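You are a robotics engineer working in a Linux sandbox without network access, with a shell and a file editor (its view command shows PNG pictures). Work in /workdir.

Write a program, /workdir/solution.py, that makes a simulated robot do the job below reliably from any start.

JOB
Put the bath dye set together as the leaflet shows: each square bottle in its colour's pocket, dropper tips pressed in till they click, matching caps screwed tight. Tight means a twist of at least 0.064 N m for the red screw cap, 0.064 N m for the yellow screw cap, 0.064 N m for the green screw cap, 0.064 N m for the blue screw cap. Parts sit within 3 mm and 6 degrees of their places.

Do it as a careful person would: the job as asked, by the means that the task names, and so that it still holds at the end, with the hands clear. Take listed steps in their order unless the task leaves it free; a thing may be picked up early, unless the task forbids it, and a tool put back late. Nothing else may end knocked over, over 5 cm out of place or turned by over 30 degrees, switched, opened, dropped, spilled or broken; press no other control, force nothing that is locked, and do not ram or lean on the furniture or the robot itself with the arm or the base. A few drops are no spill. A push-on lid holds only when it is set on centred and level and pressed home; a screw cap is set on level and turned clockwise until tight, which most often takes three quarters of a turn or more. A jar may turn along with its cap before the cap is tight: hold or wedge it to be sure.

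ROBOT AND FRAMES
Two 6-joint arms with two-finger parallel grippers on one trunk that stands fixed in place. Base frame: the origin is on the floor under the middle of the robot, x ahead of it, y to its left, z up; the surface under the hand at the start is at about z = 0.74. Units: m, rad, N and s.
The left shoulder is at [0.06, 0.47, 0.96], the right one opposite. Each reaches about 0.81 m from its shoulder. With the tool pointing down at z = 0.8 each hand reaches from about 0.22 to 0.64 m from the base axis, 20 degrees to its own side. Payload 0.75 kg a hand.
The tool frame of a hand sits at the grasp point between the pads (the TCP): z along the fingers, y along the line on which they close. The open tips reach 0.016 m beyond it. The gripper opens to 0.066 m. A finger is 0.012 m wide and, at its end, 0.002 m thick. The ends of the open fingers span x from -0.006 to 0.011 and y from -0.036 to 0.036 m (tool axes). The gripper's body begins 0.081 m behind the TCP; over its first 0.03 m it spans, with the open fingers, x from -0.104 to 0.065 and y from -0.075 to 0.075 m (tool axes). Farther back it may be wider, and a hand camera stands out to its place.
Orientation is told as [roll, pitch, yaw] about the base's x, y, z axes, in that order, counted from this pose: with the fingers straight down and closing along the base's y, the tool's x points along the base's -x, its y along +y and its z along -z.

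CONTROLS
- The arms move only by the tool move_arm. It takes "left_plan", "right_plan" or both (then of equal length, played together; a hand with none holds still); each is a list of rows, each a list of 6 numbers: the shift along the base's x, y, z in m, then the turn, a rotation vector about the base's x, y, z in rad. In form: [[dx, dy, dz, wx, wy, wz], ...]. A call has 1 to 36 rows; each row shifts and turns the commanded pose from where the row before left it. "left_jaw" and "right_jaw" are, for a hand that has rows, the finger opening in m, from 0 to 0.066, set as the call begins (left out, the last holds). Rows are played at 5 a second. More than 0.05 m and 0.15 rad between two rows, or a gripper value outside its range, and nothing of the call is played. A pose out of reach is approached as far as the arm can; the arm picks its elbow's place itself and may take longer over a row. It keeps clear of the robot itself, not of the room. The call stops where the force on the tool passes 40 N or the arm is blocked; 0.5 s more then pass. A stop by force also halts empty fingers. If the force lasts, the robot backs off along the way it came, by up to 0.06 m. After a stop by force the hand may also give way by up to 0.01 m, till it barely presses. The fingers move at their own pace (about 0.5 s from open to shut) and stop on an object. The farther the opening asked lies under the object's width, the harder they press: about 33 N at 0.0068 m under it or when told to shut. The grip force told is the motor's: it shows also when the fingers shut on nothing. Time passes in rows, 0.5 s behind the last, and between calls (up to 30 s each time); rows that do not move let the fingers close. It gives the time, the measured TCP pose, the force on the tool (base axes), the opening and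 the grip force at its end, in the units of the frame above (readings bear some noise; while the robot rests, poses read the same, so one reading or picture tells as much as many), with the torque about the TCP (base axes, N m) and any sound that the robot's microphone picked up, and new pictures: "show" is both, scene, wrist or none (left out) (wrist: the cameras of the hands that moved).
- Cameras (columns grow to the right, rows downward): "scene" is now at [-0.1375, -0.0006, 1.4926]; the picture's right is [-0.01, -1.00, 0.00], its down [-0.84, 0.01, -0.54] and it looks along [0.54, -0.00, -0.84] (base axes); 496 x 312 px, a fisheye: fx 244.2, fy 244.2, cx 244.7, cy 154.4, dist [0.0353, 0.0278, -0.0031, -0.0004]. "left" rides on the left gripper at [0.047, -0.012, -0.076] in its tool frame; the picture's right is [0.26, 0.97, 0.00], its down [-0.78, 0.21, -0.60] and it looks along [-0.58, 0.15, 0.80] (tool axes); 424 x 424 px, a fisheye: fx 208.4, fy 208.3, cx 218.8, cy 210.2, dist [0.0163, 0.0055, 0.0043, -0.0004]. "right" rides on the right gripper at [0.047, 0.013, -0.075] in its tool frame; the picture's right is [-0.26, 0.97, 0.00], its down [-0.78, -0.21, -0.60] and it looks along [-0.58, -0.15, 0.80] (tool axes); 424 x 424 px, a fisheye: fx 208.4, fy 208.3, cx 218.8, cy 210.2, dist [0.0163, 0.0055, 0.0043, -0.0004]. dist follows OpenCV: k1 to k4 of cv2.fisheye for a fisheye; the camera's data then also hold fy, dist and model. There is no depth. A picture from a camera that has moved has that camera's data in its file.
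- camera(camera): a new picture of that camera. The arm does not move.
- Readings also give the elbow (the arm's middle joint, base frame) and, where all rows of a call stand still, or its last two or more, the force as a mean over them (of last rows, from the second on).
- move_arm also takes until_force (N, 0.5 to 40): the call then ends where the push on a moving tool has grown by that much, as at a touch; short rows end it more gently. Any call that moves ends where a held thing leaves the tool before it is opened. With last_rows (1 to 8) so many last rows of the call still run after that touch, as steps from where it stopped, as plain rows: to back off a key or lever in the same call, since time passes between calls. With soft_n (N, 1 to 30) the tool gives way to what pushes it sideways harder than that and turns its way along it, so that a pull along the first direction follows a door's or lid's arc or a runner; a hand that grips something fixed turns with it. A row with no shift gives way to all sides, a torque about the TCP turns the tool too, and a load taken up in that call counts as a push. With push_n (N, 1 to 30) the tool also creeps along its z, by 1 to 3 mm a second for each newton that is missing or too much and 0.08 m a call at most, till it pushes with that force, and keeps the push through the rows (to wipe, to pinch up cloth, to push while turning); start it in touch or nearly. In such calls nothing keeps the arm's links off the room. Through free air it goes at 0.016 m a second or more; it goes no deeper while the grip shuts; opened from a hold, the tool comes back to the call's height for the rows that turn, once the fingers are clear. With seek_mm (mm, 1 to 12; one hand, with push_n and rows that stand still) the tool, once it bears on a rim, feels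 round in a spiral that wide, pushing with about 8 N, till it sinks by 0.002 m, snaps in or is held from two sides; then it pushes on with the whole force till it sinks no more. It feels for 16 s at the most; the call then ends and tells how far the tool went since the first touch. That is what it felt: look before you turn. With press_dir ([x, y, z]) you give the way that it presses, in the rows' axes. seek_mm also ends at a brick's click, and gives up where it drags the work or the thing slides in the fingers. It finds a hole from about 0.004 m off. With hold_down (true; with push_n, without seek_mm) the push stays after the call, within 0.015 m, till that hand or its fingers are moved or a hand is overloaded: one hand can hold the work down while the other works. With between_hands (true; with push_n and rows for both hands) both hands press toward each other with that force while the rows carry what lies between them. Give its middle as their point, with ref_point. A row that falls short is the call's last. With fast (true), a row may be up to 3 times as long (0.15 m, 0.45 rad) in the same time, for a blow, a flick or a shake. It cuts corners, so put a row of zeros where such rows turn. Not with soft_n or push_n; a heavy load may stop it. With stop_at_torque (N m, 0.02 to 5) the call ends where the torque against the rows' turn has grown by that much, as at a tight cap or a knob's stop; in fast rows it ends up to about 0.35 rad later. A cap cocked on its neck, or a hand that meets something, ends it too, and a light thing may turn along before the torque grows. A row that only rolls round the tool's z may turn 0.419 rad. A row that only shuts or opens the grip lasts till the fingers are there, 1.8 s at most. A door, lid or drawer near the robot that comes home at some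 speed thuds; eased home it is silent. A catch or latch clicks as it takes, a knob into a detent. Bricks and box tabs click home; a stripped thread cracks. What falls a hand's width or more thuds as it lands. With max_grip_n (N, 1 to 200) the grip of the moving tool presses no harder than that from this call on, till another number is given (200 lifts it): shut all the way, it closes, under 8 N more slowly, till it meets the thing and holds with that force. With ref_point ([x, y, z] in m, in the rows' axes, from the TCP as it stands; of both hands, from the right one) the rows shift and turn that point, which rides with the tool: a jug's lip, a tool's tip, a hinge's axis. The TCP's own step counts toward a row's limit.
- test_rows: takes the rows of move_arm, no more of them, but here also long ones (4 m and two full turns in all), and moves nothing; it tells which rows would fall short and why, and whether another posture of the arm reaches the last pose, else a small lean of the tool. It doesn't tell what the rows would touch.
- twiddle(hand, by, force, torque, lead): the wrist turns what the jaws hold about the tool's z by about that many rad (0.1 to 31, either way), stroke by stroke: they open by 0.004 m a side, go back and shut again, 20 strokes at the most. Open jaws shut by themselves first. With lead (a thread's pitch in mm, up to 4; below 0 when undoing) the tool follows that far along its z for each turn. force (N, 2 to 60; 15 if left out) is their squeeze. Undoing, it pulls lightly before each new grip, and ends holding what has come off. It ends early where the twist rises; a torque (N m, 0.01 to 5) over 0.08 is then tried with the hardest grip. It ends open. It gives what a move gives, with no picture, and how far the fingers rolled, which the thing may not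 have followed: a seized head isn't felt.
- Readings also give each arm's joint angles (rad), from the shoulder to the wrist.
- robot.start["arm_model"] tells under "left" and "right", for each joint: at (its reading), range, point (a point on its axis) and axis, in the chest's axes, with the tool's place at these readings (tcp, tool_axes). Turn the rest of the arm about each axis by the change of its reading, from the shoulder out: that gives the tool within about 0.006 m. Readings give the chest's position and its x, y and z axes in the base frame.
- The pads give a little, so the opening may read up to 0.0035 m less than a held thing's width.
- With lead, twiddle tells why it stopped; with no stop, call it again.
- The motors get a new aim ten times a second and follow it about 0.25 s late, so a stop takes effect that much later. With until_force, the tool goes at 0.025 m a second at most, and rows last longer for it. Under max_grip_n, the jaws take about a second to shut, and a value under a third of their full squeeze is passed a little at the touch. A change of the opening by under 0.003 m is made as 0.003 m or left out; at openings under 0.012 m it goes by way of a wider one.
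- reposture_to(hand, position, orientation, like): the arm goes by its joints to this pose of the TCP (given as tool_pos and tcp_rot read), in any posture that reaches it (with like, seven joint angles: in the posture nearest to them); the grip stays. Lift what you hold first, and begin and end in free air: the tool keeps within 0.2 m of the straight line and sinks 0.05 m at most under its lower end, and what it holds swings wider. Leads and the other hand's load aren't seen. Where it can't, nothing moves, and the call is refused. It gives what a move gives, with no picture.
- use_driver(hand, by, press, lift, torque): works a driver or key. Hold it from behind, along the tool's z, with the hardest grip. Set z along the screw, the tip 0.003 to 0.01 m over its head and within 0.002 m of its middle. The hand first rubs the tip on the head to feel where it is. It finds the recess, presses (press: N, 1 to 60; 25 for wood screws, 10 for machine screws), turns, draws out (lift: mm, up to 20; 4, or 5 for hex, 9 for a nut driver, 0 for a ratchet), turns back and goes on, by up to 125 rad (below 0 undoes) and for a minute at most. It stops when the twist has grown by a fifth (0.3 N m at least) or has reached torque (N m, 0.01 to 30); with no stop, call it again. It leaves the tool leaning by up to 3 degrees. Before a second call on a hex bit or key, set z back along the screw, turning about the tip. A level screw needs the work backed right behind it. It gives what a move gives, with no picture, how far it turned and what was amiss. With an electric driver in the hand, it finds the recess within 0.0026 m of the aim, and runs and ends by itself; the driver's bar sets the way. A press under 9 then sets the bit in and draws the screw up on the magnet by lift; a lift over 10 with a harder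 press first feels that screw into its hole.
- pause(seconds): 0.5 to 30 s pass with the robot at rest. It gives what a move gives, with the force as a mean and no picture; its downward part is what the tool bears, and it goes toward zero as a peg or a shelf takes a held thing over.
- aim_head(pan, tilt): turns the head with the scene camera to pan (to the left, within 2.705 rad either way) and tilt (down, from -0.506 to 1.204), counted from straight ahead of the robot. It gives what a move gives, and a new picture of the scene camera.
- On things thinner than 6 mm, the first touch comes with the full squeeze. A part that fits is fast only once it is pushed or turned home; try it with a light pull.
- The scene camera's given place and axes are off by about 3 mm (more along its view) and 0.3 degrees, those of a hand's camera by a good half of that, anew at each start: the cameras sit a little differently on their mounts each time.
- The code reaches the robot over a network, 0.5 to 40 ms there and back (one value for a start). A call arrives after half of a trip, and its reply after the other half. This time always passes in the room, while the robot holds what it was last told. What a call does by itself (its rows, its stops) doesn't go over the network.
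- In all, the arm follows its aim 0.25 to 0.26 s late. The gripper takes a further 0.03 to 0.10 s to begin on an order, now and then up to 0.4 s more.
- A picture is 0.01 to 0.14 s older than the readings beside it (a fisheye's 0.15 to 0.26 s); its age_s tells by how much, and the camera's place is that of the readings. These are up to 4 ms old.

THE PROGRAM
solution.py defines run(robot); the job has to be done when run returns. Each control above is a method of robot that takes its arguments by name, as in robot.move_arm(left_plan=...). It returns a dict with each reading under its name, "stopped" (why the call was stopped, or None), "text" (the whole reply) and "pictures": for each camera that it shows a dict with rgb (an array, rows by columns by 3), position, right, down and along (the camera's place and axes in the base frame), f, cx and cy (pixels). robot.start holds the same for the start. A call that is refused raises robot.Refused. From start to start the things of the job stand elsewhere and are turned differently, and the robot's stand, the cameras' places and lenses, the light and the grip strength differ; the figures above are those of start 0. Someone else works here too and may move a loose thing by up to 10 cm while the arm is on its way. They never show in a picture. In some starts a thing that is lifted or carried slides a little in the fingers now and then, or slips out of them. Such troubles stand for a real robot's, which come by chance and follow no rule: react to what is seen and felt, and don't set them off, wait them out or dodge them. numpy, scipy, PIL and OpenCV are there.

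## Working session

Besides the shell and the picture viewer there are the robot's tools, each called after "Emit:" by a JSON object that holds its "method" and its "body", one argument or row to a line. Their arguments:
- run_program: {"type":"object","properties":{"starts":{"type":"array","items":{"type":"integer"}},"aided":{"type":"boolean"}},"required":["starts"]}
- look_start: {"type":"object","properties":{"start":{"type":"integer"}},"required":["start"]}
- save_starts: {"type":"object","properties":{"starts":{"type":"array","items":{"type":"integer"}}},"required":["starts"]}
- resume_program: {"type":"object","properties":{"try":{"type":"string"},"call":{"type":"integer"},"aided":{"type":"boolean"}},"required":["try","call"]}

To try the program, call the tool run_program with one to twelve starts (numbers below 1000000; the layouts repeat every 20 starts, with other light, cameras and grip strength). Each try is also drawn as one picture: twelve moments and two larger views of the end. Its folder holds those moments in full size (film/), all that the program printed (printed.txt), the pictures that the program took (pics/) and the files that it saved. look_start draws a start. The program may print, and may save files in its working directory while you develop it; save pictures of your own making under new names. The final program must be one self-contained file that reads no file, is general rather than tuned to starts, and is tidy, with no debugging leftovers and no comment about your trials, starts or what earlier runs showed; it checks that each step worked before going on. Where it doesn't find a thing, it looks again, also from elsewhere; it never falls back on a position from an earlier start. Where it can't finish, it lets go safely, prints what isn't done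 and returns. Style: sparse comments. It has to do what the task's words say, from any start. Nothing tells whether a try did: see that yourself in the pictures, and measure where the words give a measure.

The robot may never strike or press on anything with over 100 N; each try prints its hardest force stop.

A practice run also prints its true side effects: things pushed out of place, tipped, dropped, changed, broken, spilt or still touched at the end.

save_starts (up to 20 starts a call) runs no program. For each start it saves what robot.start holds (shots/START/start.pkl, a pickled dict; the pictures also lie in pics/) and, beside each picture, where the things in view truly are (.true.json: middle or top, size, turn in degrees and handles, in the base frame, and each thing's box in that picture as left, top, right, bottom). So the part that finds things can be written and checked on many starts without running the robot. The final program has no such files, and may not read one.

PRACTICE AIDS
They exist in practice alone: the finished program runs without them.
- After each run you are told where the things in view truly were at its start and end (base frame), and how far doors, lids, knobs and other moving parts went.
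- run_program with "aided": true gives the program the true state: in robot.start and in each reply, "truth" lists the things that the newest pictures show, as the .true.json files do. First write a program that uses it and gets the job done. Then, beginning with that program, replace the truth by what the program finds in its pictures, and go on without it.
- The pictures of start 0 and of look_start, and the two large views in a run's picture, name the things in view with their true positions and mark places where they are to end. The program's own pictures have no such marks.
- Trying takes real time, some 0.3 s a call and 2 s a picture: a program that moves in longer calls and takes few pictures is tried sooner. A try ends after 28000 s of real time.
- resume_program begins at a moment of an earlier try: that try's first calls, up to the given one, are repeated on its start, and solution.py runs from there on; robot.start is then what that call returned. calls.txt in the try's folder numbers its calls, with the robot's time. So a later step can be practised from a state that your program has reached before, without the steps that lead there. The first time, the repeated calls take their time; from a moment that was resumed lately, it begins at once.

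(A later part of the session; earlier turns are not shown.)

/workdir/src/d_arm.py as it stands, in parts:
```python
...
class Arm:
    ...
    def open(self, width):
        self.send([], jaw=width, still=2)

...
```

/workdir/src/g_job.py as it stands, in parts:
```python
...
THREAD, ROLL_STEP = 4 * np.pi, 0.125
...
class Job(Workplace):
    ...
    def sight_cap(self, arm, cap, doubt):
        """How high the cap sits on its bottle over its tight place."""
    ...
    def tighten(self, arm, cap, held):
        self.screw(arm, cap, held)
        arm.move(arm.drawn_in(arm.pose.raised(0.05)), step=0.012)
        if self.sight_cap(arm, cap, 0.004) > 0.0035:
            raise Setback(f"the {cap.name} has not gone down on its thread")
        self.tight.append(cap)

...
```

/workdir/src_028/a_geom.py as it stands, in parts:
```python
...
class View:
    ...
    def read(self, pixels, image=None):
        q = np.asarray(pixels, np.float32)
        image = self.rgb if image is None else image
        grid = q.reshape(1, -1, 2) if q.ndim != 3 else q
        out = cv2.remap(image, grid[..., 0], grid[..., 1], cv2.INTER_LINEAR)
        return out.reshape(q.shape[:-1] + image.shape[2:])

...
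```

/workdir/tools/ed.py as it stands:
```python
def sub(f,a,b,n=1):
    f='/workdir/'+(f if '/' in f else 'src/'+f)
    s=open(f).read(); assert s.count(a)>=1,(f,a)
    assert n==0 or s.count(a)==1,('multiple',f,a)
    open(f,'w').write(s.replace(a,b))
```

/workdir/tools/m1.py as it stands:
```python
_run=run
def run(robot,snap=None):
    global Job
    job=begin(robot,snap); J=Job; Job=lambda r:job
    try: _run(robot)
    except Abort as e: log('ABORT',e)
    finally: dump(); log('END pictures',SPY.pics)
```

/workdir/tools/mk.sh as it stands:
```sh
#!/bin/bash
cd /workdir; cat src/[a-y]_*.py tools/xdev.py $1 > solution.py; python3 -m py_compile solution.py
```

```bash
cd /workdir && cat src/d_arm.py src/e_room.py
```

```text
JOINTS = [0, 1, 3, 4, 5, 6]
FINE = [1, 3, 4, 5]
STIFFNESS = np.array([100.0, 320.0, 300.0, 20.0, 85.0, 12.0])
STRAIGHTEST = 0.42
OPEN = 0.066
STILL = [0.0] * 6


class Setback(Exception):
    """A step did not go as planned; it may be tried again."""


class Unfinished(Exception):
    """The job can't be carried on."""


def hand(point, yaw=0.0):
    """The tool at point with its fingers straight down."""
    return Pose(point, yawed(yaw) @ DOWNWARD)


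class Chain:
    """Kinematics of one arm, from the robot's arm model."""

    def __init__(self, model, chest):
        self.rest = np.array(model["at"])[JOINTS]
        self.limits = np.array(model["range"])[JOINTS]
        self.points = chest(np.array(model["point"])[JOINTS])
        self.axes = unit(np.array(model["axis"])[JOINTS] @ chest.R.T)
        self.tool = chest @ Pose(model["tcp"], squared_up(np.array(model["tool_axes"]).T))
        self.shoulder = self.points[1]

    def solve(self, q):
        link, axes, points = Pose((0, 0, 0)), [], []
        for axis, point, angle in zip(self.axes, self.points, q - self.rest):
            axes.append(link.R @ axis)
            points.append(link(point))
            R = turn(axis * angle)
            link = link @ Pose(point - R @ point, R)
        tool = link @ self.tool
        return tool, np.vstack([np.cross(axes, tool.p - np.array(points)).T, np.array(axes).T])

    def forward(self, q):
        return self.solve(q)[0]

    def inverse(self, pose, q):
        q = np.array(q, float)
        for _ in range(25):
            tool, J = self.solve(q)
            miss = tool.to(pose)
            if np.abs(miss).max() < 1e-6:
                break
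            step = np.linalg.solve(J.T @ J + 1e-7 * np.eye(6), J.T @ miss)
            q += step * min(1.0, 0.25 / np.abs(step).max())
            q[2] = max(q[2], 0.26)
        return q


class Arm:
    """One arm, commanded in true poses: it allows for the joints' offsets and for their friction.

    A moving joint rests at aim + sag - play * direction; sag and play are learnt from each free move.
    """

    def __init__(self, robot, side):
        self.robot, self.side = robot, side
        self.sign = 1 if side == "left" else -1
        start = robot.start
        chest = Pose(start["chest position"], squared_up(np.array(start["chest axes"]).T))
        self.chain = Chain(start["arm_model"][side], chest)
        self.offsets, self.matched = np.zeros(6), False
        self.slack = np.column_stack([[0, 0.023, 0.007, 0, -0.001, 0], [0.003, 0.018, 0.007, 0.0035, 0.004, 0.003]])
        self.slack_cov = np.array([np.diag([(0.4 * play) ** 2, (0.25 * play) ** 2]) for play in self.slack[:, 1]])
        self.heard = ""
        self.take(start)
        self.aim, self.aim_q, self.in_step = self.read_pose, self.q.copy(), False
        self.mount = self.read_pose.inv() @ View(start["pictures"][side]).cam
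        self.load = self.held = self.width = None

    def take(self, reply):
        self.reply = reply
        R = Rotation.from_euler("xyz", reply[self.side + "_tcp_rot"]).as_matrix() @ DOWNWARD
        self.read_pose = Pose(reply[self.side + "_tool_pos"], R)
        self.q = self.chain.inverse(self.read_pose, np.array(reply[self.side + "_joint angles"])[JOINTS])
        self.gap = reply[self.side + "_finger_gap"]
        self.push, self.twist = reply[self.side + "_force"][2], reply[self.side + "_moment"][2]
        self.heard += reply.get("text", "").partition("heard:")[2].partition("\n")[0]

    @property
    def pose(self):
        return self.chain.forward(self.q + self.offsets)

    @property
    def strain(self):
        """The clockwise twist that the wrist exerts, from its reading and from how far it trails its aim."""
        return (self.twist + STIFFNESS[5] * self.sign * (self.q[5] - self.aim_q[5])) / 2

    def grips(self):
        return self.width - 0.0035 < self.gap < self.width + 0.0015

    def joints_for(self, pose, near):
        return self.chain.inverse(pose, near + self.offsets) - self.offsets

    def posture(self, pose):
        """The joint angles for pose, or None where it is out of reach."""
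        x, y, _ = pose.p - self.chain.shoulder
        q = np.array([-self.sign * np.arctan2(y, x), 0.5, 1.3, 0.0, 1.35, 0.0])
        q[5] = -self.sign * turn_of(self.chain.forward(q).R.T @ pose.R)[2]
        q = self.joints_for(pose, q)
        q[5] = wrap(q[5])
        low, high = self.chain.limits.T
        fits = q[2] > STRAIGHTEST and (q > low + 0.08).all() and (q < high - 0.08).all()
        return q if fits and norm(self.chain.forward(q + self.offsets).to(pose)) < 1e-4 else None

    def outward(self, point):
        return unit((point - self.chain.shoulder) * [1, 1, 0])

    def distance(self, point):
        return norm((point - self.chain.shoulder)[:2])

    def drawn_in(self, pose):
        """The pose, brought toward the shoulder as far as is needed to reach it."""
        for back in np.arange(0, 0.1, 0.004):
            if self.posture(pose.moved(-back * self.outward(pose.p))) is not None:
                return pose.moved(-back * self.outward(pose.p))
        return pose

    def admits(self, goal):
        """Whether the robot's own body leaves room for the tool at goal, and a little lower."""
        aims, q = [self.aim], self.q
        for pose in self.route([goal.raised(0.1), goal.raised(-0.006)], 0.05)[::-1][::2][::-1]:
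            q = self.joints_for(pose, q)
            aims.append(self.chain.forward(q))
        rows = [a.to(b).tolist() for a, b in zip(aims, aims[1:])]
        return "body" not in self.robot.test_rows(**{self.side + "_plan": rows})["text"]

    def learn(self, before, direction):
        travel = np.abs(self.q - before).max()
        for j in range(6):
            self.slack_cov[j, 0, 0] += 0.001 ** 2 + (0.03 * travel) ** 2
            if direction[j]:
                h = np.array([1.0, -direction[j]])
                spread = self.slack_cov[j] @ h
                gain = spread / (h @ spread + 0.0015 ** 2 + (0.03 * travel) ** 2)
                self.slack[j] += gain * (self.q[j] - self.aim_q[j] - h @ self.slack[j])
                self.slack_cov[j] -= np.outer(gain, spread)

    def send(self, aims, jaw=None, still=0, **options):
        """Plays the joint aims as rows, split where they are too long for one."""
        rows = []
        for q in aims:
            aim = self.chain.forward(q)
            step = self.aim.to(aim)
            count = int(max(norm(step[:3]) / 0.048, norm(step[3:]) / 0.145)) + 1
            rows += [(step / count).tolist()] * count
            self.aim, self.aim_q = aim, q
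        rows = (rows + [STILL] * still) or [STILL]
        if jaw is not None:
            options[self.side + "_jaw"] = float(np.clip(jaw, 0, OPEN))
        for i in range(0, len(rows), 36):
            self.take(self.robot.move_arm(**{self.side + "_plan": rows[i:i + 36]}, **options))
            if self.reply["stopped"] or "out of reach" in self.reply["text"]:
                self.aim, self.aim_q, self.in_step = self.read_pose, self.q.copy(), False
                raise Setback(f"the {self.side} arm was stopped: {self.reply['stopped'] or 'it cannot get there'}")

    def reposture(self, pose):
        """Goes to pose by the joints, after which the commanded pose is known exactly."""
        q = self.posture(pose)
        aim = self.chain.forward(q)
        angles = Rotation.from_matrix(aim.R @ DOWNWARD).as_euler("xyz")
        self.take(self.robot.reposture_to(hand=self.side, position=aim.p.tolist(), orientation=angles.tolist(),
                                          like=np.insert(q, 2, 0).tolist()))
        self.aim, self.aim_q, self.in_step = aim, q, True

    def follow(self, poses, **options):
        """Goes through the poses in free air."""
        sag, play = self.slack.T
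        q, aim, aims, direction = self.q, self.aim_q, [], np.zeros(6)
        for pose in poses:
            goal = self.joints_for(pose, q)
            moving = np.abs(goal - q) > 0.0006
            direction = np.where(moving, np.sign(goal - q), direction)
            taut = np.where(moving, q - sag + play * direction, aim)
            if not aims and np.abs(taut - aim).max() > 0.01 and np.abs(goal - q).max() > 0.01:
                aims.append(taut)
            aim = np.where(moving, goal - sag + play * direction, aim)
            q = np.where(moving, goal, q)
            aims.append(aim)
        before = self.q
        self.send(aims, **options)
        self.learn(before, direction)

    def bear(self, poses, push=0.0, **options):
        """Goes through the poses in touch with something: yielding to it, or pushing down with that many newtons."""
        q, aims, lead = self.q, [], np.sign(push) * self.slack[:, 1] * np.eye(6)[1] - self.slack[:, 0]
        for pose in poses:
            q = self.joints_for(pose, q)
            aims.append(q + lead - push * self.chain.solve(q)[1][2] / STIFFNESS)
        self.send(aims, **options)

    def route(self, goals, step=0.03):
        """Poses along straight lines through the goals; the wrist rolls the way that its range allows."""
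        poses, here, start = [], self.pose, self.q
        for goal in goals:
            end = self.posture(goal)
            way = here.to(goal)
            long_way = end is not None and abs(end[5] - start[5]) > 1.5
            count = int(max(norm(way[:3]) / step, (abs(end[5] - start[5]) if long_way else norm(way[3:])) / 0.13)) + 1
            for t in np.arange(1, count + 1) / count:
                pose = here.moved(way[:3] * t, way[3:] * t)
                poses.append(Pose(pose.p, self.chain.forward(start + t * (end - start) + self.offsets).R) if long_way else pose)
            here, start = goal, start if end is None else end
        return poses

    def move(self, *goals, step=0.03, **options):
        self.follow(self.route(goals, step), **options)

    def settle(self, goal, within=0.0006, tries=6):
        for _ in range(tries):
            miss = self.pose.to(goal)
            if norm(miss[:2]) < within and abs(miss[2]) < 2 * within and norm(miss[3:]) < 0.012:
                return
            self.move(goal, step=0.006)

    def drag(self, goal):
        """Goes to goal against a steady resistance, aiming beyond it by what the joints give way."""
        lead, slack = np.zeros(3), self.slack.copy()
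        for attempt in range(6):
            miss = (goal.p - self.pose.p) * [1, 1, 0]
            if norm(miss) < 0.002:
                return
            lead += 0.8 * miss * min(1.0, 0.008 / norm(miss)) * (attempt > 0)
            self.move(goal.moved(lead), step=0.005)
            self.slack = slack.copy()

    def lower(self, goal, force):
        """Sinks toward goal till it is there or bears on something with that force; gives the height that is left.

        The shoulder does the sinking, while the wrist, which has little friction, keeps the lowest point on its line.
        """
        foot, (sag, play) = self.held(self.load.bottom * UP) if self.load else PAD * UP, self.slack.T
        shoulder, free, left = max(self.aim_q[1], self.q[1] - sag[1] + play[1]), 2.0, np.inf
        for step in [0.001] + [0.003] * 20:
            tool, J = self.chain.solve(self.q + self.offsets)
            miss = goal(foot) - tool(foot)
            sunk, left = left + miss[2], -miss[2]
            if left < 0.001 or (sunk < 1 and self.push > free + force + (8.0 if sunk > 0.0015 else 0.0)):
                break
            if 0.002 < sunk < 1:
                free = min(self.push, 5.0)
            rates = np.vstack([J[:3] + np.cross(J[3:].T, tool.R @ foot).T, J[5]])[:, FINE]
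            change = np.zeros(6)
            change[FINE] = np.linalg.solve(rates, [*miss[:2], -min(left, step), tool.to(goal)[5]])
            aim = self.q + change - sag + play * np.clip(change / 0.001, -1, 1)
            aim[1] = shoulder = shoulder + change[1]
            self.send([aim])
        return left

    def relax(self):
        """Takes the push off the tool and leaves it where it is."""
        self.send([self.q - self.slack[:, 0]])

    def shut(self, force=200):
        self.send([], jaw=0, still=4 if force > 50 else 7, max_grip_n=force)

    def open(self, width):
        self.send([], jaw=width, still=2)

    def look(self):
        self.take(self.robot.pause(seconds=0.5))
        view = View(self.robot.camera(camera=self.side)["pictures"][self.side])
        view.q, view.gap, view.tool = self.q, self.gap, self.pose
        view.cam = view.tool @ self.mount
        view.free = past_fingers(view)
        return view

    def fit_mount(self, views):
        """Refines the camera's place on the gripper from the open fingers, which stay dark in all the views."""
        view = View({**self.robot.start["pictures"][self.side], "rgb": np.max([v.rgb for v in views], 0)})
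        view.cam, edges = self.mount, finger_edges(views[0].gap)
        shifts = box(*[(-0.007, 0.007)] * 3, 0.0008)
        start = Pose(shifts[np.argmax(agreement(view, edges, Pose((0, 0, 0)), shifts))])
        fit = fit_edges(view, lambda _: edges, Pose((0, 0, 0)), information([0.003] * 3 + [0.002] * 3), (3, 2, 2), start=start)
        if fit.share > 0.6:
            self.mount = fit.pose.inv() @ self.mount

    def calibrate(self, sightings, stand):
        """The joint offsets that make all sightings of the level stand agree, its pose then, and the misfit."""
        spread = np.array([0.015, 0.015, 0.015, 0.06, 0.06, 0.06, 0.004, 0.004, 0.001, 0.012])
        whiten = [np.linalg.cholesky(loosened(info, [3e-4] * 3 + [4e-3] * 3)).T for _, _, info in sightings]

        def miss(x):
            place = stand.moved(x[6:9], x[9] * UP).inv()
            gaps = [place @ self.chain.forward(q + x[:6]) @ self.mount @ seen for q, seen, _ in sightings]
            return np.concatenate([x / spread] + [w @ np.r_[d.p, turn_of(d.R)] for w, d in zip(whiten, gaps)])

        x = np.zeros(10)
        for _ in range(4):
            r = miss(x)
            J = np.column_stack([(miss(x + 1e-6 * e) - r) / 1e-6 for e in np.eye(10)])
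            x -= np.linalg.lstsq(J, r, rcond=None)[0]
        return x[:6], stand.moved(x[6:9], x[9] * UP), float(np.abs(miss(x)).max())


GRIPPER_BODY = np.vstack([box((-0.025, 0.03), (-0.075, 0.075), (-0.1, -0.076)), box((-0.118, -0.04), (-0.025, 0.025), (-0.137, -0.095)),
                          box((0.03, 0.066), (-0.025, 0.025), (-0.092, -0.072)), box((-0.04, 0.04), (-0.04, 0.04), (-0.215, -0.1), 0.03)])


def gripper_points(gap):
    return np.vstack([GRIPPER_BODY, finger_sections(gap, 1).reshape(-1, 3), finger_sections(gap, -1).reshape(-1, 3)])


class Leaflet:
    """The standing leaflet. Its frame lies at the right end of its foot, x toward its back and y along it."""
    width, height, lean = 0.42, 0.265, 0.555
    yaws = (0.0,)

    def __init__(self, view, stand):
        shifts = level_grid((0.45, 0.25, TABLE), (0.25, 0.4), 0.004).reshape(-1, 3)
        score, _ = rate(view, self, Pose((0.45, 0.25, TABLE)), shifts - (0.45, 0.25, TABLE))
        if score.max() > 0.52:
            self.pose = fit_edges(view, self.edges, Pose(shifts[np.argmax(score)]), information([0.005, 0.005, 1e-4, 1e-3, 1e-3, 0.05]), (2, 1.5)).pose
        else:
            self.pose = Pose((stand.p[0] - 0.04, stand.p[1] + 0.14, TABLE))

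    def face(self, y, z):
        return np.stack(np.broadcast_arrays(self.lean * np.array(z), y, z), -1)

    def edges(self, _):
        foot, ridge = self.face((0, 0.2), 0), self.face((0, 0.2), self.height)
        return joined([line(*foot, (-1, 0, 0), 0, spacing=0.008), line(*ridge, UP, 0, spacing=0.008),
                       line(foot[0], ridge[0], (0, -1, 0), 0, spacing=0.008), line(foot[0], (0.19, 0, 0), (0, -1, 0), 0, spacing=0.006)])

    def patches(self, _):
        return {"white": self.face(0.008, np.linspace(0.01, 0.25, 7)), "dim": self.face(np.linspace(0.03, 0.12, 7), 0.06),
                "red": np.array([(-0.012, y, 0) for y in (-0.01, 0.01, 0.03, 0.05)])}

    def clearance(self, points):
        x, y, z = self.pose.inv()(points).T
        face = (self.lean * z - x) / np.hypot(1, self.lean)
        return np.max([face, x - 0.2, -y, y - self.width, z - self.height], 0).min()


def part_clearance(part, pose, points):
    x, y, z = (points - pose.p).T
    return np.maximum(np.hypot(x, y) - part.radius, z - part.top).min()


def stand_clearance(stand, points):
    x, y, z = stand.inv()(points).T
    return np.max([np.abs(x) - 0.13, np.abs(y) - 0.042, z], 0)


def bare_table(view, grid):
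    """Which points of a raster on the table show its red top, or can't be seen."""
    return (view.sample(grid, view.likeness["red"]) > 0.5) | (view.sample(grid, view.free) < 0.5)
```

```bash
cd /workdir && cat src/a_geom.py src/b_edges.py src/c_fingers.py
```

```text
"""Assembles the bath dye set: bottles into their pockets, dropper tips pressed in, caps screwed on."""
import itertools
from functools import cached_property

import cv2
import numpy as np
from scipy.spatial.transform import Rotation

UP = np.array([0.0, 0.0, 1.0])
DOWNWARD = np.diag([-1.0, 1.0, -1.0])
TABLE = 0.74
HUES = {"red": (355, 24, 0.33), "yellow": (46, 22, 0.38), "green": (135, 45, 0.2), "blue": (228, 38, 0.17)}  # hue, width, saturation


def turn(w):
    return cv2.Rodrigues(np.asarray(w, float))[0]


def turn_of(R):
    return Rotation.from_matrix(R).as_rotvec()


def yawed(angle):
    return turn([0.0, 0.0, angle])


def yaw_of(R):
    return float(np.arctan2(R[1, 0], R[0, 0]))


def wrap(angle, period=2 * np.pi):
    return (angle + period / 2) % period - period / 2


def norm(v):
    return float(np.linalg.norm(v))


def ramp(value, zero, one):
    return np.clip((value - zero) / (one - zero), 0, 1)


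def unit(v):
    return v / (np.linalg.norm(v, axis=-1, keepdims=True) + 1e-12)


class Pose:
    def __init__(self, p, R=None):
        self.p = np.array(p, float)
        self.R = np.eye(3) if R is None else np.array(R, float)

    def __call__(self, points):
        return np.asarray(points, float) @ self.R.T + self.p

    def __matmul__(self, other):
        return Pose(self(other.p), self.R @ other.R)

    def inv(self):
        return Pose(-self.R.T @ self.p, self.R.T)

    def moved(self, shift, spin=(0, 0, 0)):
        return Pose(self.p + shift, turn(spin) @ self.R)

    def to(self, other):
        return np.r_[other.p - self.p, turn_of(other.R @ self.R.T)]

    def raised(self, height):
        return Pose(self.p + height * UP, self.R)


def squared_up(M):
    u, _, v = np.linalg.svd(np.asarray(M, float))
    return u @ v


class View:
    """A fisheye picture and the pose of its camera."""

    def __init__(self, picture):
        self.rgb = np.asarray(picture["rgb"], np.float32)
        self.f = np.array([picture["f"], picture.get("fy", picture["f"])])
        self.centre = np.array([picture["cx"], picture["cy"]])
        self.k = np.asarray(picture.get("dist", np.zeros(4)), float)
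        axes = np.array([picture["right"], picture["down"], picture["along"]]).T
        self.cam = Pose(picture["position"], squared_up(axes))
        self.free = np.ones(self.rgb.shape[:2], np.float32)
        self.tool = None

    def bend(self, t):
        s = t * t
        return t * (1 + s * (self.k[0] + s * (self.k[1] + s * (self.k[2] + s * self.k[3]))))

    def project(self, points):
        c = (np.asarray(points) - self.cam.p) @ self.cam.R
        r = np.hypot(c[..., 0], c[..., 1]) + 1e-12
        angle = np.minimum(np.arctan2(r, c[..., 2]), 1.6)
        return c[..., :2] * (self.bend(angle) / r)[..., None] * self.f + self.centre

    def rays(self, pixels):
        m = (np.asarray(pixels, float) - self.centre) / self.f
        d = np.hypot(m[..., 0], m[..., 1]) + 1e-12
        grid = np.linspace(0, 1.6, 400)
        t = np.interp(d, self.bend(grid), grid)
        return np.concatenate([m * (np.sin(t) / d)[..., None], np.cos(t)[..., None]], -1) @ self.cam.R.T

    def on_level(self, pixels, z):
        r = self.rays(pixels)
        return self.cam.p + r * ((z - self.cam.p[2]) / r[..., 2])[..., None]

    def read(self, pixels, image=None):
        q = np.asarray(pixels, np.float32)
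        image = self.rgb if image is None else image
        grid = q.reshape(1, -1, 2) if q.ndim != 3 else q
        out = cv2.remap(image, grid[..., 0], grid[..., 1], cv2.INTER_LINEAR)
        return out.reshape(q.shape[:-1] + image.shape[2:])

    def sample(self, points, image=None):
        return self.read(self.project(points), image)

    def hide(self, points):
        """Marks the pixels within the points' outline as showing nothing of use."""
        cv2.fillConvexPoly(self.free, cv2.convexHull(np.round(self.project(points)).astype(np.int32)), 0)

    @cached_property
    def smooth(self):
        return cv2.GaussianBlur(self.rgb, (0, 0), 0.8)

    @cached_property
    def grain(self):
        """The direction across the edges as a doubled angle, of length 1 where they are strong."""
        gx, gy = [cv2.Sobel(self.smooth, cv2.CV_32F, *order) / 8 for order in ((1, 0), (0, 1))]
        xx, xy, yy = (gx * gx).mean(2), (gx * gy).mean(2), (gy * gy).mean(2)
        return np.stack([xx - yy, 2 * xy], -1) / (xx + yy + 2.5 ** 2)[..., None]

    @cached_property
    def likeness(self):
        """How much each pixel looks like each of the colours, like white, and dimmer than something near it."""
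        hue, _, top = np.moveaxis(cv2.cvtColor(self.smooth, cv2.COLOR_RGB2HSV), -1, 0)
        saturation = (top - self.smooth.min(-1)) / (top + 10)
        out = {colour: ramp(saturation, 0.55 * full, full) * ramp(np.abs(wrap(hue - middle, 360)), width + 6, width - 4)
               for colour, (middle, width, full) in HUES.items()}
        low = self.smooth.min(-1)
        dim = ramp(low / (cv2.dilate(low, np.ones((21, 21), np.uint8)) + 1), 0.85, 0.7)
        return {**out, "white": ramp(saturation, 0.45, 0.28) * ramp(top, 55, 105), "dim": dim}


def level_grid(centre, half, step, yaw=0.0):
    """World points of a horizontal raster; columns run along the yawed x, rows along the yawed y."""
    x, y = np.meshgrid(*[np.arange(-round(h / step), round(h / step) + 1) * step for h in half])
    return Pose(centre, yawed(yaw))(np.stack([x, y, 0 * x], -1))



def box(x, y, z, spacing=0.012):
    """Points that fill a box, given its extent along each axis."""
    axes = [np.linspace(low, high, int((high - low) / spacing) + 2) for low, high in (x, y, z)]
    return np.stack(np.meshgrid(*axes), -1).reshape(-1, 3)

class Edges:
    """Samples on a thing's edges: point, tangent, outward normal, and the colour step expected outward."""

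    def __init__(self, point, tangent, normal, step, group=0):
        self.point, self.tangent, self.normal = point, tangent, normal
        self.step = np.broadcast_to(np.asarray(step, float), point.shape).copy()
        self.group = np.broadcast_to(group, len(point)).copy()

    def fields(self):
        return self.point, self.tangent, self.normal, self.step, self.group

    def __add__(self, other):
        return Edges(*[np.concatenate(pair) for pair in zip(self.fields(), other.fields())])

    def __getitem__(self, keep):
        return Edges(*[f[keep] for f in self.fields()])

    def __len__(self):
        return len(self.point)


def joined(parts):
    return sum(parts[1:], parts[0])


def line(a, b, normal, step, group=0, spacing=0.003):
    a, b = np.array(a, float), np.array(b, float)
    t = np.linspace(0, 1, max(2, int(norm(b - a) / spacing) + 1))[:, None]
    ones = np.ones_like(t)
    return Edges(a + t * (b - a), ones * unit(b - a), ones * np.array(normal, float), step, group)


def rectangle(centre, size, step, group=0, spacing=0.003, trim=0.003):
    sides = []
    for axis in (0, 1):
        along = np.eye(3)[1 - axis] * (size[1 - axis] / 2 - trim)
        for normal in (np.eye(3)[axis], -np.eye(3)[axis]):
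            middle = np.array(centre) + normal * size[axis] / 2
            sides.append(line(middle - along, middle + along, normal, step, group, spacing))
    return joined(sides)


def circle(radius, z, step, group=0, count=48):
    a = np.arange(count) * 2 * np.pi / count
    normal = np.stack([np.cos(a), np.sin(a), 0 * a], 1)
    return Edges(normal * radius + z * UP, np.cross(UP, normal), normal, step, group)


def find_edges(view, edges, pose, reach):
    """Looks across each projected sample for the expected step; gives its pixel, direction and strength."""
    at = view.project(pose(edges.point))
    along = unit(view.project(pose(edges.point + 1e-4 * edges.tangent)) - at)
    across = along[:, ::-1] * [-1, 1]
    outward = view.project(pose(edges.point + 1e-4 * edges.normal)) - at
    across *= np.sign((outward * across).sum(1))[:, None]
    s = np.arange(-reach - 1, reach + 1.01, 0.5)
    track = at[:, None] + across[:, None] * s[:, None]
    profile = sum(view.read(track + k * along[:, None]) for k in (-1, 0, 1)) / 3
    change = (profile[:, 3:] - profile[:, :-3]) / 1.5
    slope = (change * edges.step[:, None]).sum(2)
    unsigned = ~edges.step.any(1)
    slope[unsigned] = np.linalg.norm(change[unsigned], axis=2) / np.sqrt(3)
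    s = (s[3:] + s[:-3]) / 2
    k = np.argmax((slope * np.exp(-0.5 * (s / (reach + 0.5)) ** 2))[:, 1:-1], 1) + 1
    i = np.arange(len(at))
    a, b, c = slope[i, k - 1], slope[i, k], slope[i, k + 1]
    offset = s[k] + 0.25 * np.clip((a - c) / np.minimum(a - 2 * b + c, -1e-6), -2, 2)
    found = at + across * offset[:, None]
    seen = np.minimum(view.read(at, view.free), view.read(found, view.free)) > 0.9
    return found, across, np.where((b >= a) & (b >= c), b, 0) * seen, seen


def agreement(view, edges, pose, shifts):
    """How well the picture's edges run along the thing's, for each shift of its pose: 1 at best."""
    if len(shifts) > 1000:
        return np.concatenate([agreement(view, edges, pose, shifts[i:i + 1000]) for i in range(0, len(shifts), 1000)])
    points = pose(edges.point)
    x, y = unit(view.project(pose(edges.point + 1e-4 * edges.tangent)) - view.project(points)).T
    pixels = view.project(points + shifts[:, None])
    free = view.read(pixels, view.free)
    agree = (view.read(pixels, view.grain) * np.stack([y * y - x * x, -2 * x * y], 1)).sum(2)
    return (agree * free).sum(1) / np.maximum(free.sum(1), 0.6 * len(edges))


def information(sigma):
    return np.diag(1 / np.asarray(sigma, float) ** 2)


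def loosened(info, sigma):
    return np.linalg.inv(np.linalg.inv(info + 1e-3 * np.eye(6)) + np.diag(np.asarray(sigma, float) ** 2))


class Fit:
    """A pose found in a picture; info is what that picture tells of it, known includes the prior."""

    def __init__(self, pose, info, known, hits, seen):
        self.pose, self.info, self.known, self.hits, self.seen = pose, info, known, hits, seen
        self.share = hits / max(seen, 1)


def fit_edges(view, model, prior, known, reaches, floor=5.0, start=None, blur=0.45):
    """Refines a pose so that the edges of model(eye), eye being the camera in the thing's frame, meet the picture's.

    known is the prior's information on shifts along, then turns about, the thing's own axes.
    Each group of edges may lie a little outward or inward, as blur and glare make it.
    """
    pose, bias = start or prior, np.zeros(4)
    weight = np.diag(np.r_[np.zeros(6), np.full(4, 1 / 0.25 ** 2)])
    weight[:6, :6] = known
    for reach in reaches:
        edges = model(pose.inv()(view.cam.p))
        found, across, strength, seen = find_edges(view, edges, pose, reach)
        use = strength > floor
        if use.sum() < 6:
            return Fit(prior, np.zeros((6, 6)), known, 0, int(seen.sum()))
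        point, found, across = edges.point[use], found[use], across[use]
        groups = np.eye(4)[edges.group[use]]
        scale = max(blur, reach / 4)
        for _ in range(3):
            def miss(x):
                return ((view.project((pose @ Pose(x[:3], turn(x[3:])))(point)) - found) * across).sum(1)
            r = miss(np.zeros(6))
            J = np.column_stack([(miss(1e-5 * e) - r) / 1e-5 for e in np.eye(6)] + [groups])
            r = r + groups @ bias
            w = 1 / (1 + (r / scale) ** 2) ** 2 / (2 * scale) ** 2
            away = prior.inv() @ pose
            H = J.T @ (J * w[:, None]) + weight
            x = -np.linalg.solve(H, J.T @ (w * r) + weight @ np.r_[away.p, turn_of(away.R), bias])
            pose, bias = pose @ Pose(x[:3], turn(x[3:6])), bias + x[6:]
    total = np.linalg.inv(np.linalg.inv(H)[:6, :6])
    return Fit(pose, total - known, total, int((np.abs(r) < 1.8 * blur).sum()), int(seen.sum()))


FINGER_END, PAD = 0.016, 0.01
FINGER_SECTIONS = np.array([  # z, x from, x to, y from, y to, in mm from the middle of the pad's plane
    [17, -2.5, 9.5, -0.7, 3.2], [-35, -21, 19.5, 3.5, 25], [-43, -23, 26, 4, 29], [-56, -29, 29, 2, 29], [-74, -29, 24, 2, 26]])


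def finger_edges(gap):
    """The outlines of both fingers, in the tool's frame."""
    parts = []
    for side in (-1, 1):
        for a, b, normal in (((-2.6, 0.33, 12.7), (-22.6, 5.8, -43.4), (0, -1, 0)),
                             ((0.4, 0.0, 16.0), (6.2, 0.0, 16.0), (0, -1, 0)),
                             ((9.0, 3.76, 12.5), (17.1, 20.7, -27.5), (1, 0.3, 0))):
            a, b = (np.array([a, b]) / 1000 + [0, gap / 2, 0]) * [1, side, 1]
            parts.append(line(a, b, np.array(normal) * [1, side, 1], (0.7, 0.15, 0.15), spacing=0.002))
    return joined(parts)


def finger_sections(gap, side):
    """Points round one finger at many heights, in the tool's frame."""
    levels = np.linspace(FINGER_SECTIONS[0, 0], FINGER_SECTIONS[-1, 0], 19)
    x0, x1, y0, y1 = [np.interp(-levels, -FINGER_SECTIONS[:, 0], c) for c in FINGER_SECTIONS[:, 1:].T]
    return np.stack([np.stack([x0 + t * (x1 - x0), side * (y + 500 * gap), levels], -1)
                     for t in (0, 0.33, 0.67, 1) for y in (y0, y1)], 1) / 1000


def past_fingers(view):
    """A mask of the pixels that show the room rather than the gripper or the lens's dark rim."""
    rows, cols = np.indices(view.rgb.shape[:2])
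    free = (np.hypot(cols - view.centre[0], rows - view.centre[1]) < 1.1 * view.f[0]) & (rows < 0.86 * len(rows))
    free = free.astype(np.uint8)
    for side in (-1, 1):
        pixels = np.round(view.project(view.tool(finger_sections(view.gap, side)))).astype(np.int32)
        for pair in zip(pixels, pixels[1:]):
            cv2.fillConvexPoly(free, cv2.convexHull(np.concatenate(pair)), 0)
    return cv2.erode(free, np.ones((3, 3), np.uint8)).astype(np.float32)
```

```bash
cd /workdir && cat src/c_round.py src/c_stand.py src/c_types.py; cat tools/ed.py; ls runs | tail -30
```

```text
class Turned:
    """A solid of revolution, given by its profile: (radius, height) in mm, from the bottom up."""

    def __init__(self, profile):
        self.profile = np.array(profile, float) / 1000
        r, z = self.profile.T
        self.normals = unit(np.stack([np.diff(z), -np.diff(r)], 1))

    def radius(self, z):
        r, heights = self.profile.T
        return np.interp(z, heights + 1e-7 * np.arange(len(r)), r, left=-1, right=-1)

    def hides(self, points, eye):
        track = points[:, None] + unit(eye - points)[:, None] * np.arange(0.0008, 0.06, 0.0008)[:, None]
        return (np.hypot(track[..., 0], track[..., 1]) < self.radius(track[..., 2]) - 0.00005).any(1)

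    def outline(self, eye, step=(0, 0, 0), spacing=0.001, group=0):
        """Its silhouette, including the places where it stands out against itself."""
        away, bearing = np.hypot(*eye[:2]), np.arctan2(eye[1], eye[0])
        parts = []
        for i, (r, z) in enumerate(self.profile[1:-1]):
            below, above = self.normals[i], self.normals[i + 1]
            if below[0] * above[1] - below[1] * above[0] > 0:
                ring = circle(r, z, step, group, max(8, int(2 * np.pi * r / spacing)))
                sight = eye - ring.point
                facing = np.stack([(sight * ring.normal).sum(1), sight[:, 2]], 1) @ np.array([below, above]).T > 0
                ring.normal = ring.normal * (below + above)[0] + UP * (below + above)[1]
                parts.append(ring[facing[:, 0] != facing[:, 1]])
        for a, b, (nr, nz) in zip(self.profile, self.profile[1:], self.normals):
            cosine = (nr * a[0] + nz * (a[1] - eye[2])) / (nr * away + 1e-12)
            if abs(cosine) < 0.98 and norm(b - a) > 2 * spacing:
                for angle in bearing + np.array([1, -1]) * np.arccos(cosine):
                    out = np.array([np.cos(angle), np.sin(angle), 0])
                    ends = [out * r + z * UP for r, z in (a + (b - a) * t for t in (0.08, 0.92))]
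                    parts.append(line(*ends, out * nr + nz * UP, step, group, spacing))
        edges = joined(parts)
        return edges[~self.hides(edges.point, eye)]

    def ring(self, eye, radius, z, step=(0, 0, 0), group=1, spacing=0.001):
        edges = circle(radius / 1000, z / 1000, step, group, max(8, int(2 * np.pi * radius / 1000 / spacing)))
        return edges[~self.hides(edges.point, eye)]

    def inside(self, heights):
        return np.vstack([circle(0.6 * self.radius(z / 1000), z / 1000, 0, count=6).point for z in heights])

    def hull(self):
        return np.vstack([circle(r + 0.001, z, 0, count=12).point for r, z in self.profile])

COLOURS = ("red", "yellow", "green", "blue")
STAND_TOP = TABLE + 0.034
POCKET_PITCH = 0.062
POCKET_Y = 0.0075
LABEL_Y = -0.0277
LABEL_RGB = ((235, 70, 80), (240, 230, 90), (70, 195, 105), (60, 105, 215))
LABEL_STEP = ((0, 0.5, 0.5), (0, 0, 1), (1, 0, 0), (1, 0, 0))
GREY = np.full(3, 1 / 3)


def pocket_centre(k):
    return np.array([(k - 1.5) * POCKET_PITCH, POCKET_Y, 0.0])


def stand_edges(eye):
    """The stand's pockets, labels and outline. Where a side shows, the outline runs along its foot, where the red begins."""
    outline = rectangle((0, 0, -0.0005), (0.2594, 0.0837), (0, -0.5, -0.5), 0)
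    beyond = ((eye - outline.point) * outline.normal).sum(1)
    outline.point[beyond > 0, 2] = TABLE + 0.0005 - STAND_TOP
    outline.step[beyond > -0.003], outline.group[beyond > -0.003] = (0.9, -0.5, -0.5), 3
    parts = [outline]
    for k in range(4):
        parts.append(rectangle(pocket_centre(k) - 0.001 * UP, (0.0354, 0.0354), GREY, 1))
        parts.append(rectangle(((k - 1.5) * POCKET_PITCH, LABEL_Y, 0.0003), (0.0457, 0.0198), LABEL_STEP[k], 2))
    return joined(parts)


def stand_template(step, parts, eye):
    """The stand's top, with the parts in it drawn as they lean over it when seen from eye."""
    fine, corner = step / 3, np.array([round(0.13 / step * 3), round(0.042 / step * 3)])
    g = level_grid((0, 0, 0), (0.13, 0.042), fine)
    image = np.full(g.shape, 235, np.float32)
    for k in range(4):
        dx = np.abs(g[..., 0] - (k - 1.5) * POCKET_PITCH)
        image[(dx < 0.0177) & (np.abs(g[..., 1] - POCKET_Y) < 0.0177)] = 125
        image[(dx < 0.023) & (np.abs(g[..., 1] - LABEL_Y) < 0.01)] = LABEL_RGB[k]
    for part in parts:
        points = part.hull() + part.seat * UP
        points = (pocket_centre(part.pocket) + points - points[:, 2:] * eye / eye[2])[:, :2]
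        paint = np.array(LABEL_RGB[part.pocket]) * part.dyed + part.pale
        cv2.fillConvexPoly(image, cv2.convexHull(np.round(points / fine + corner).astype(np.int32)), paint.tolist())
    size = (2 * round(0.13 / step) + 1, 2 * round(0.042 / step) + 1)
    return cv2.GaussianBlur(cv2.resize(image, size, interpolation=cv2.INTER_AREA), (0, 0), 0.8)


def tints(rgb):
    """Brightness and two colour differences, little affected by the light's strength."""
    r, g, b = np.moveaxis(np.log(rgb + 25), -1, 0)
    return np.stack([0.7 * np.log(rgb.min(-1) + 25), r - g, 0.5 * (r + g) - b], -1).astype(np.float32)


def match_stand(view, centre, half, yaws, parts=(), step=0.003):
    """The best match of the stand's top within a square about centre: (score, pose)."""
    best, centre = (-1.0, None), np.r_[centre[:2], STAND_TOP]
    for yaw in yaws:
        template = tints(stand_template(step, parts, (view.cam.p - centre) @ yawed(yaw)))
        grid = level_grid(centre, (half + 0.13, half + 0.042), step, yaw)
        image = tints(cv2.GaussianBlur(view.sample(grid), (0, 0), 0.6))
        free = view.sample(grid, view.free) > 0.5
        if free.sum() < template.size / 6:
            continue
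        image[~free] = image[free].mean(0)
        _, score, _, (col, row) = cv2.minMaxLoc(cv2.matchTemplate(image, template, cv2.TM_CCOEFF_NORMED))
        if score > best[0]:
            best = (score, Pose(grid[row + template.shape[0] // 2, col + template.shape[1] // 2], yawed(yaw)))
    return best


def find_stand(view, parts):
    """The pose of the stand, with these parts in it, in a picture of the whole table; None where it isn't seen."""
    score, pose = match_stand(view, (0.38, 0.05), 0.3, np.radians(np.arange(-180, 180, 6)), parts)
    if score < 0.45:
        return None
    for part in parts:
        view.hide(pose(pocket_centre(part.pocket) + part.seat * UP + part.hull()))
    fit = fit_edges(view, stand_edges, pose, information([0.01, 0.01, 0.001, 0.01, 0.01, 0.1]), (2, 1.5, 1))
    return Pose((*fit.pose.p[:2], STAND_TOP), yawed(yaw_of(fit.pose.R))) if fit.share > 0.5 else None


class Part:
    """A loose part, upright along its frame's z.

    grips: where its frame lies along the tool's x and z, and its width there. clear, entry and seat: how high its
    frame is over the stand's top when it passes over what is there, when it begins to go in, and when it is home.
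    """
    yaws = (0.0,)

    def __init__(self, colour):
        self.colour, self.pocket = colour, COLOURS.index(colour)
        self.name = f"{colour} {self.sort}"
        self.pose = self.last_seen = None

    def edges(self, eye):
        return self.solid.outline(eye)

    def hull(self):
        return self.solid.hull()


class Bottle(Part):
    sort, sure = "bottle", 0.52
    dyed, pale = 0.5, 40
    solid = Turned([(0, 61), (12.75, 61), (12.75, 63), (9.75, 63), (9.75, 76), (0, 76)])
    yaws = np.radians(np.arange(0, 90, 10))
    bottom, top, radius = 0.0, 0.076, 0.02
    grips, opening = [(0.0034, 0.0585, 0.034)], 0.052
    clear, entry, seat = 0.0, 0.0, -0.024

    def edges(self, eye):
        dye = np.array(LABEL_RGB[self.pocket], float)
        square = rectangle((0, 0, 0.0535), (0.0308, 0.0308), -unit(dye - dye.mean()), 2, 0.001)
        outline, mouth = self.solid.outline(eye), [self.solid.ring(eye, radius, 76) for radius in (6.5, 9.75)]
        return outline[outline.point[:, 2] < 0.0759] + joined(mouth) + square[~self.solid.hides(square.point, eye)]

    def patches(self, eye):
        dye = circle(0.0142, 0.0535, 0, count=16).point
        return {"white": circle(0.0081, 0.076, 0, count=8).point, self.colour: dye[~self.solid.hides(dye, eye)]}

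    def hull(self):
        return np.vstack([self.solid.hull(), box((-0.018, 0.018), (-0.018, 0.018), (0.024, 0.061), 0.04)])


class Tip(Part):
    sort, sure = "dropper tip", 0.58
    dyed, pale = 0.0, 200
    solid = Turned([(0, -10.8), (5.5, -10.8), (6.5, -8), (6.5, 0), (9.6, 0), (9.6, 1.2), (6.1, 1.2), (6.1, 10.7), (1.9, 21.9), (0, 21.9)])
    bottom, top, radius = -0.0108, 0.022, 0.01
    grips, opening = [(0.0034, 0.019, 0.0122)], 0.032
    clear, entry, seat = 0.063, 0.063, 0.0548

    def __init__(self, colour):
        super().__init__(colour)
        self.name = f"dropper tip of the {colour} bottle"

    def edges(self, eye):
        outline = self.solid.outline(eye)
        return outline[outline.point[:, 2] < 0.0218] + self.solid.ring(eye, 1.9, 21.9)

    def patches(self, eye):
        return {"white": self.solid.inside((0.6, 6, 14)), "dim": self.solid.ring(eye, 13, 0, spacing=0.005).point}


class Cap(Part):
    sort, sure = "cap", 0.45
    dyed, pale = 0.7, 0
    solid = Turned([(0, 0), (13.9, 0), (13.9, 18.5), (10.4, 22), (10.0, 39.5), (8.7, 41), (0, 41)])
    bottom, top, radius = 0.0, 0.041, 0.014
    grips, opening = [(0.001, 0.027, 0.0278), (0.001, 0.044, 0.0204)], 0.044
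    clear, entry, seat, tight = 0.077, 0.057, 0.0445, 0.0385
    regrip, width, turned = Pose((0.001, 0, 0.025), DOWNWARD), 0.0278, 0.0

    def patches(self, eye):
        return {self.colour: self.solid.inside((5, 15, 28, 38))}


def rate(view, part, pose, shifts):
    """How well the picture shows the part at pose, for each of the shifts: 0 to 1."""
    eye = pose.inv()(view.cam.p)
    score = np.ones(len(shifts))
    for colour, points in part.patches(eye).items():
        pixels = view.project(pose(points) + shifts[:, None])
        free = view.read(pixels, view.free)
        score *= ramp((view.read(pixels, view.likeness[colour]) * free).sum(1) / (free.sum(1) + 1), 0.1, 0.6)
    likely, spins = score > 0.2, np.zeros(len(shifts))
    score[~likely] = 0
    if likely.any():
        spun = [pose @ Pose((0, 0, 0), yawed(spin)) for spin in part.yaws]
        matches = [agreement(view, part.edges(p.inv()(view.cam.p))[::2], p, shifts[likely]) for p in spun]
        score[likely] *= np.max(matches, 0)
        spins[likely] = np.take(part.yaws, np.argmax(matches, 0))
    return score, spins


def scan(view, part, centre, half):
    """The places about centre, and at its height, where the part seems to stand: (score, pose), best first."""
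    found, tile = [], min(half, 0.02)
    for middle in level_grid(centre, (half - tile, half - tile), 2 * tile).reshape(-1, 3):
        sight = middle + part.top * UP - view.cam.p
        if sight @ view.cam.R[:, 2] < 0.4 * norm(sight) or -sight[2] < 0.5 * norm(sight):
            continue
        shifts = level_grid((0, 0, 0), (tile, tile), 1.3 * norm(sight) / view.f[0]).reshape(-1, 3)
        score, spins = rate(view, part, Pose(middle), shifts)
        best = np.argmax(score)
        if score[best] > 0.3:
            found.append((float(score[best]), Pose(middle + shifts[best], yawed(spins[best]))))
    kept = []
    for score, pose in sorted(found, key=lambda item: -item[0]):
        if all(norm(pose.p - other.p) > 0.025 for _, other in kept):
            kept.append((score, pose))
    return kept
def sub(f,a,b,n=1):
    f='/workdir/'+(f if '/' in f else 'src/'+f)
    s=open(f).read(); assert s.count(a)>=1,(f,a)
    assert n==0 or s.count(a)==1,('multiple',f,a)
    open(f,'w').write(s.replace(a,b))
019_start7
020_start7
021_start7
022_start7
023_start7
024_start7
025_start0
025_start13
026_start1
026_start10
026_start12
026_start13
026_start15
026_start16
026_start17
026_start2
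026_start3
026_start4
026_start5
026_start9
027_start10
027_start13
028_start1
028_start10
028_start12
028_start13
028_start2
028_start3
028_start5
028_start9
```

```bash
cd /workdir && python3 - <<'E'
exec(open('tools/ed.py').read())
sub('g_job.py',"        if self.sight_cap(arm, cap, 0.004) > 0.0035:\n","        if self.sight_cap(arm, cap, 0.004) > 0.0035 and cap.turned < THREAD:\n")
E
tools/mk.sh tools/m1.py
```

```text
(no output)
```

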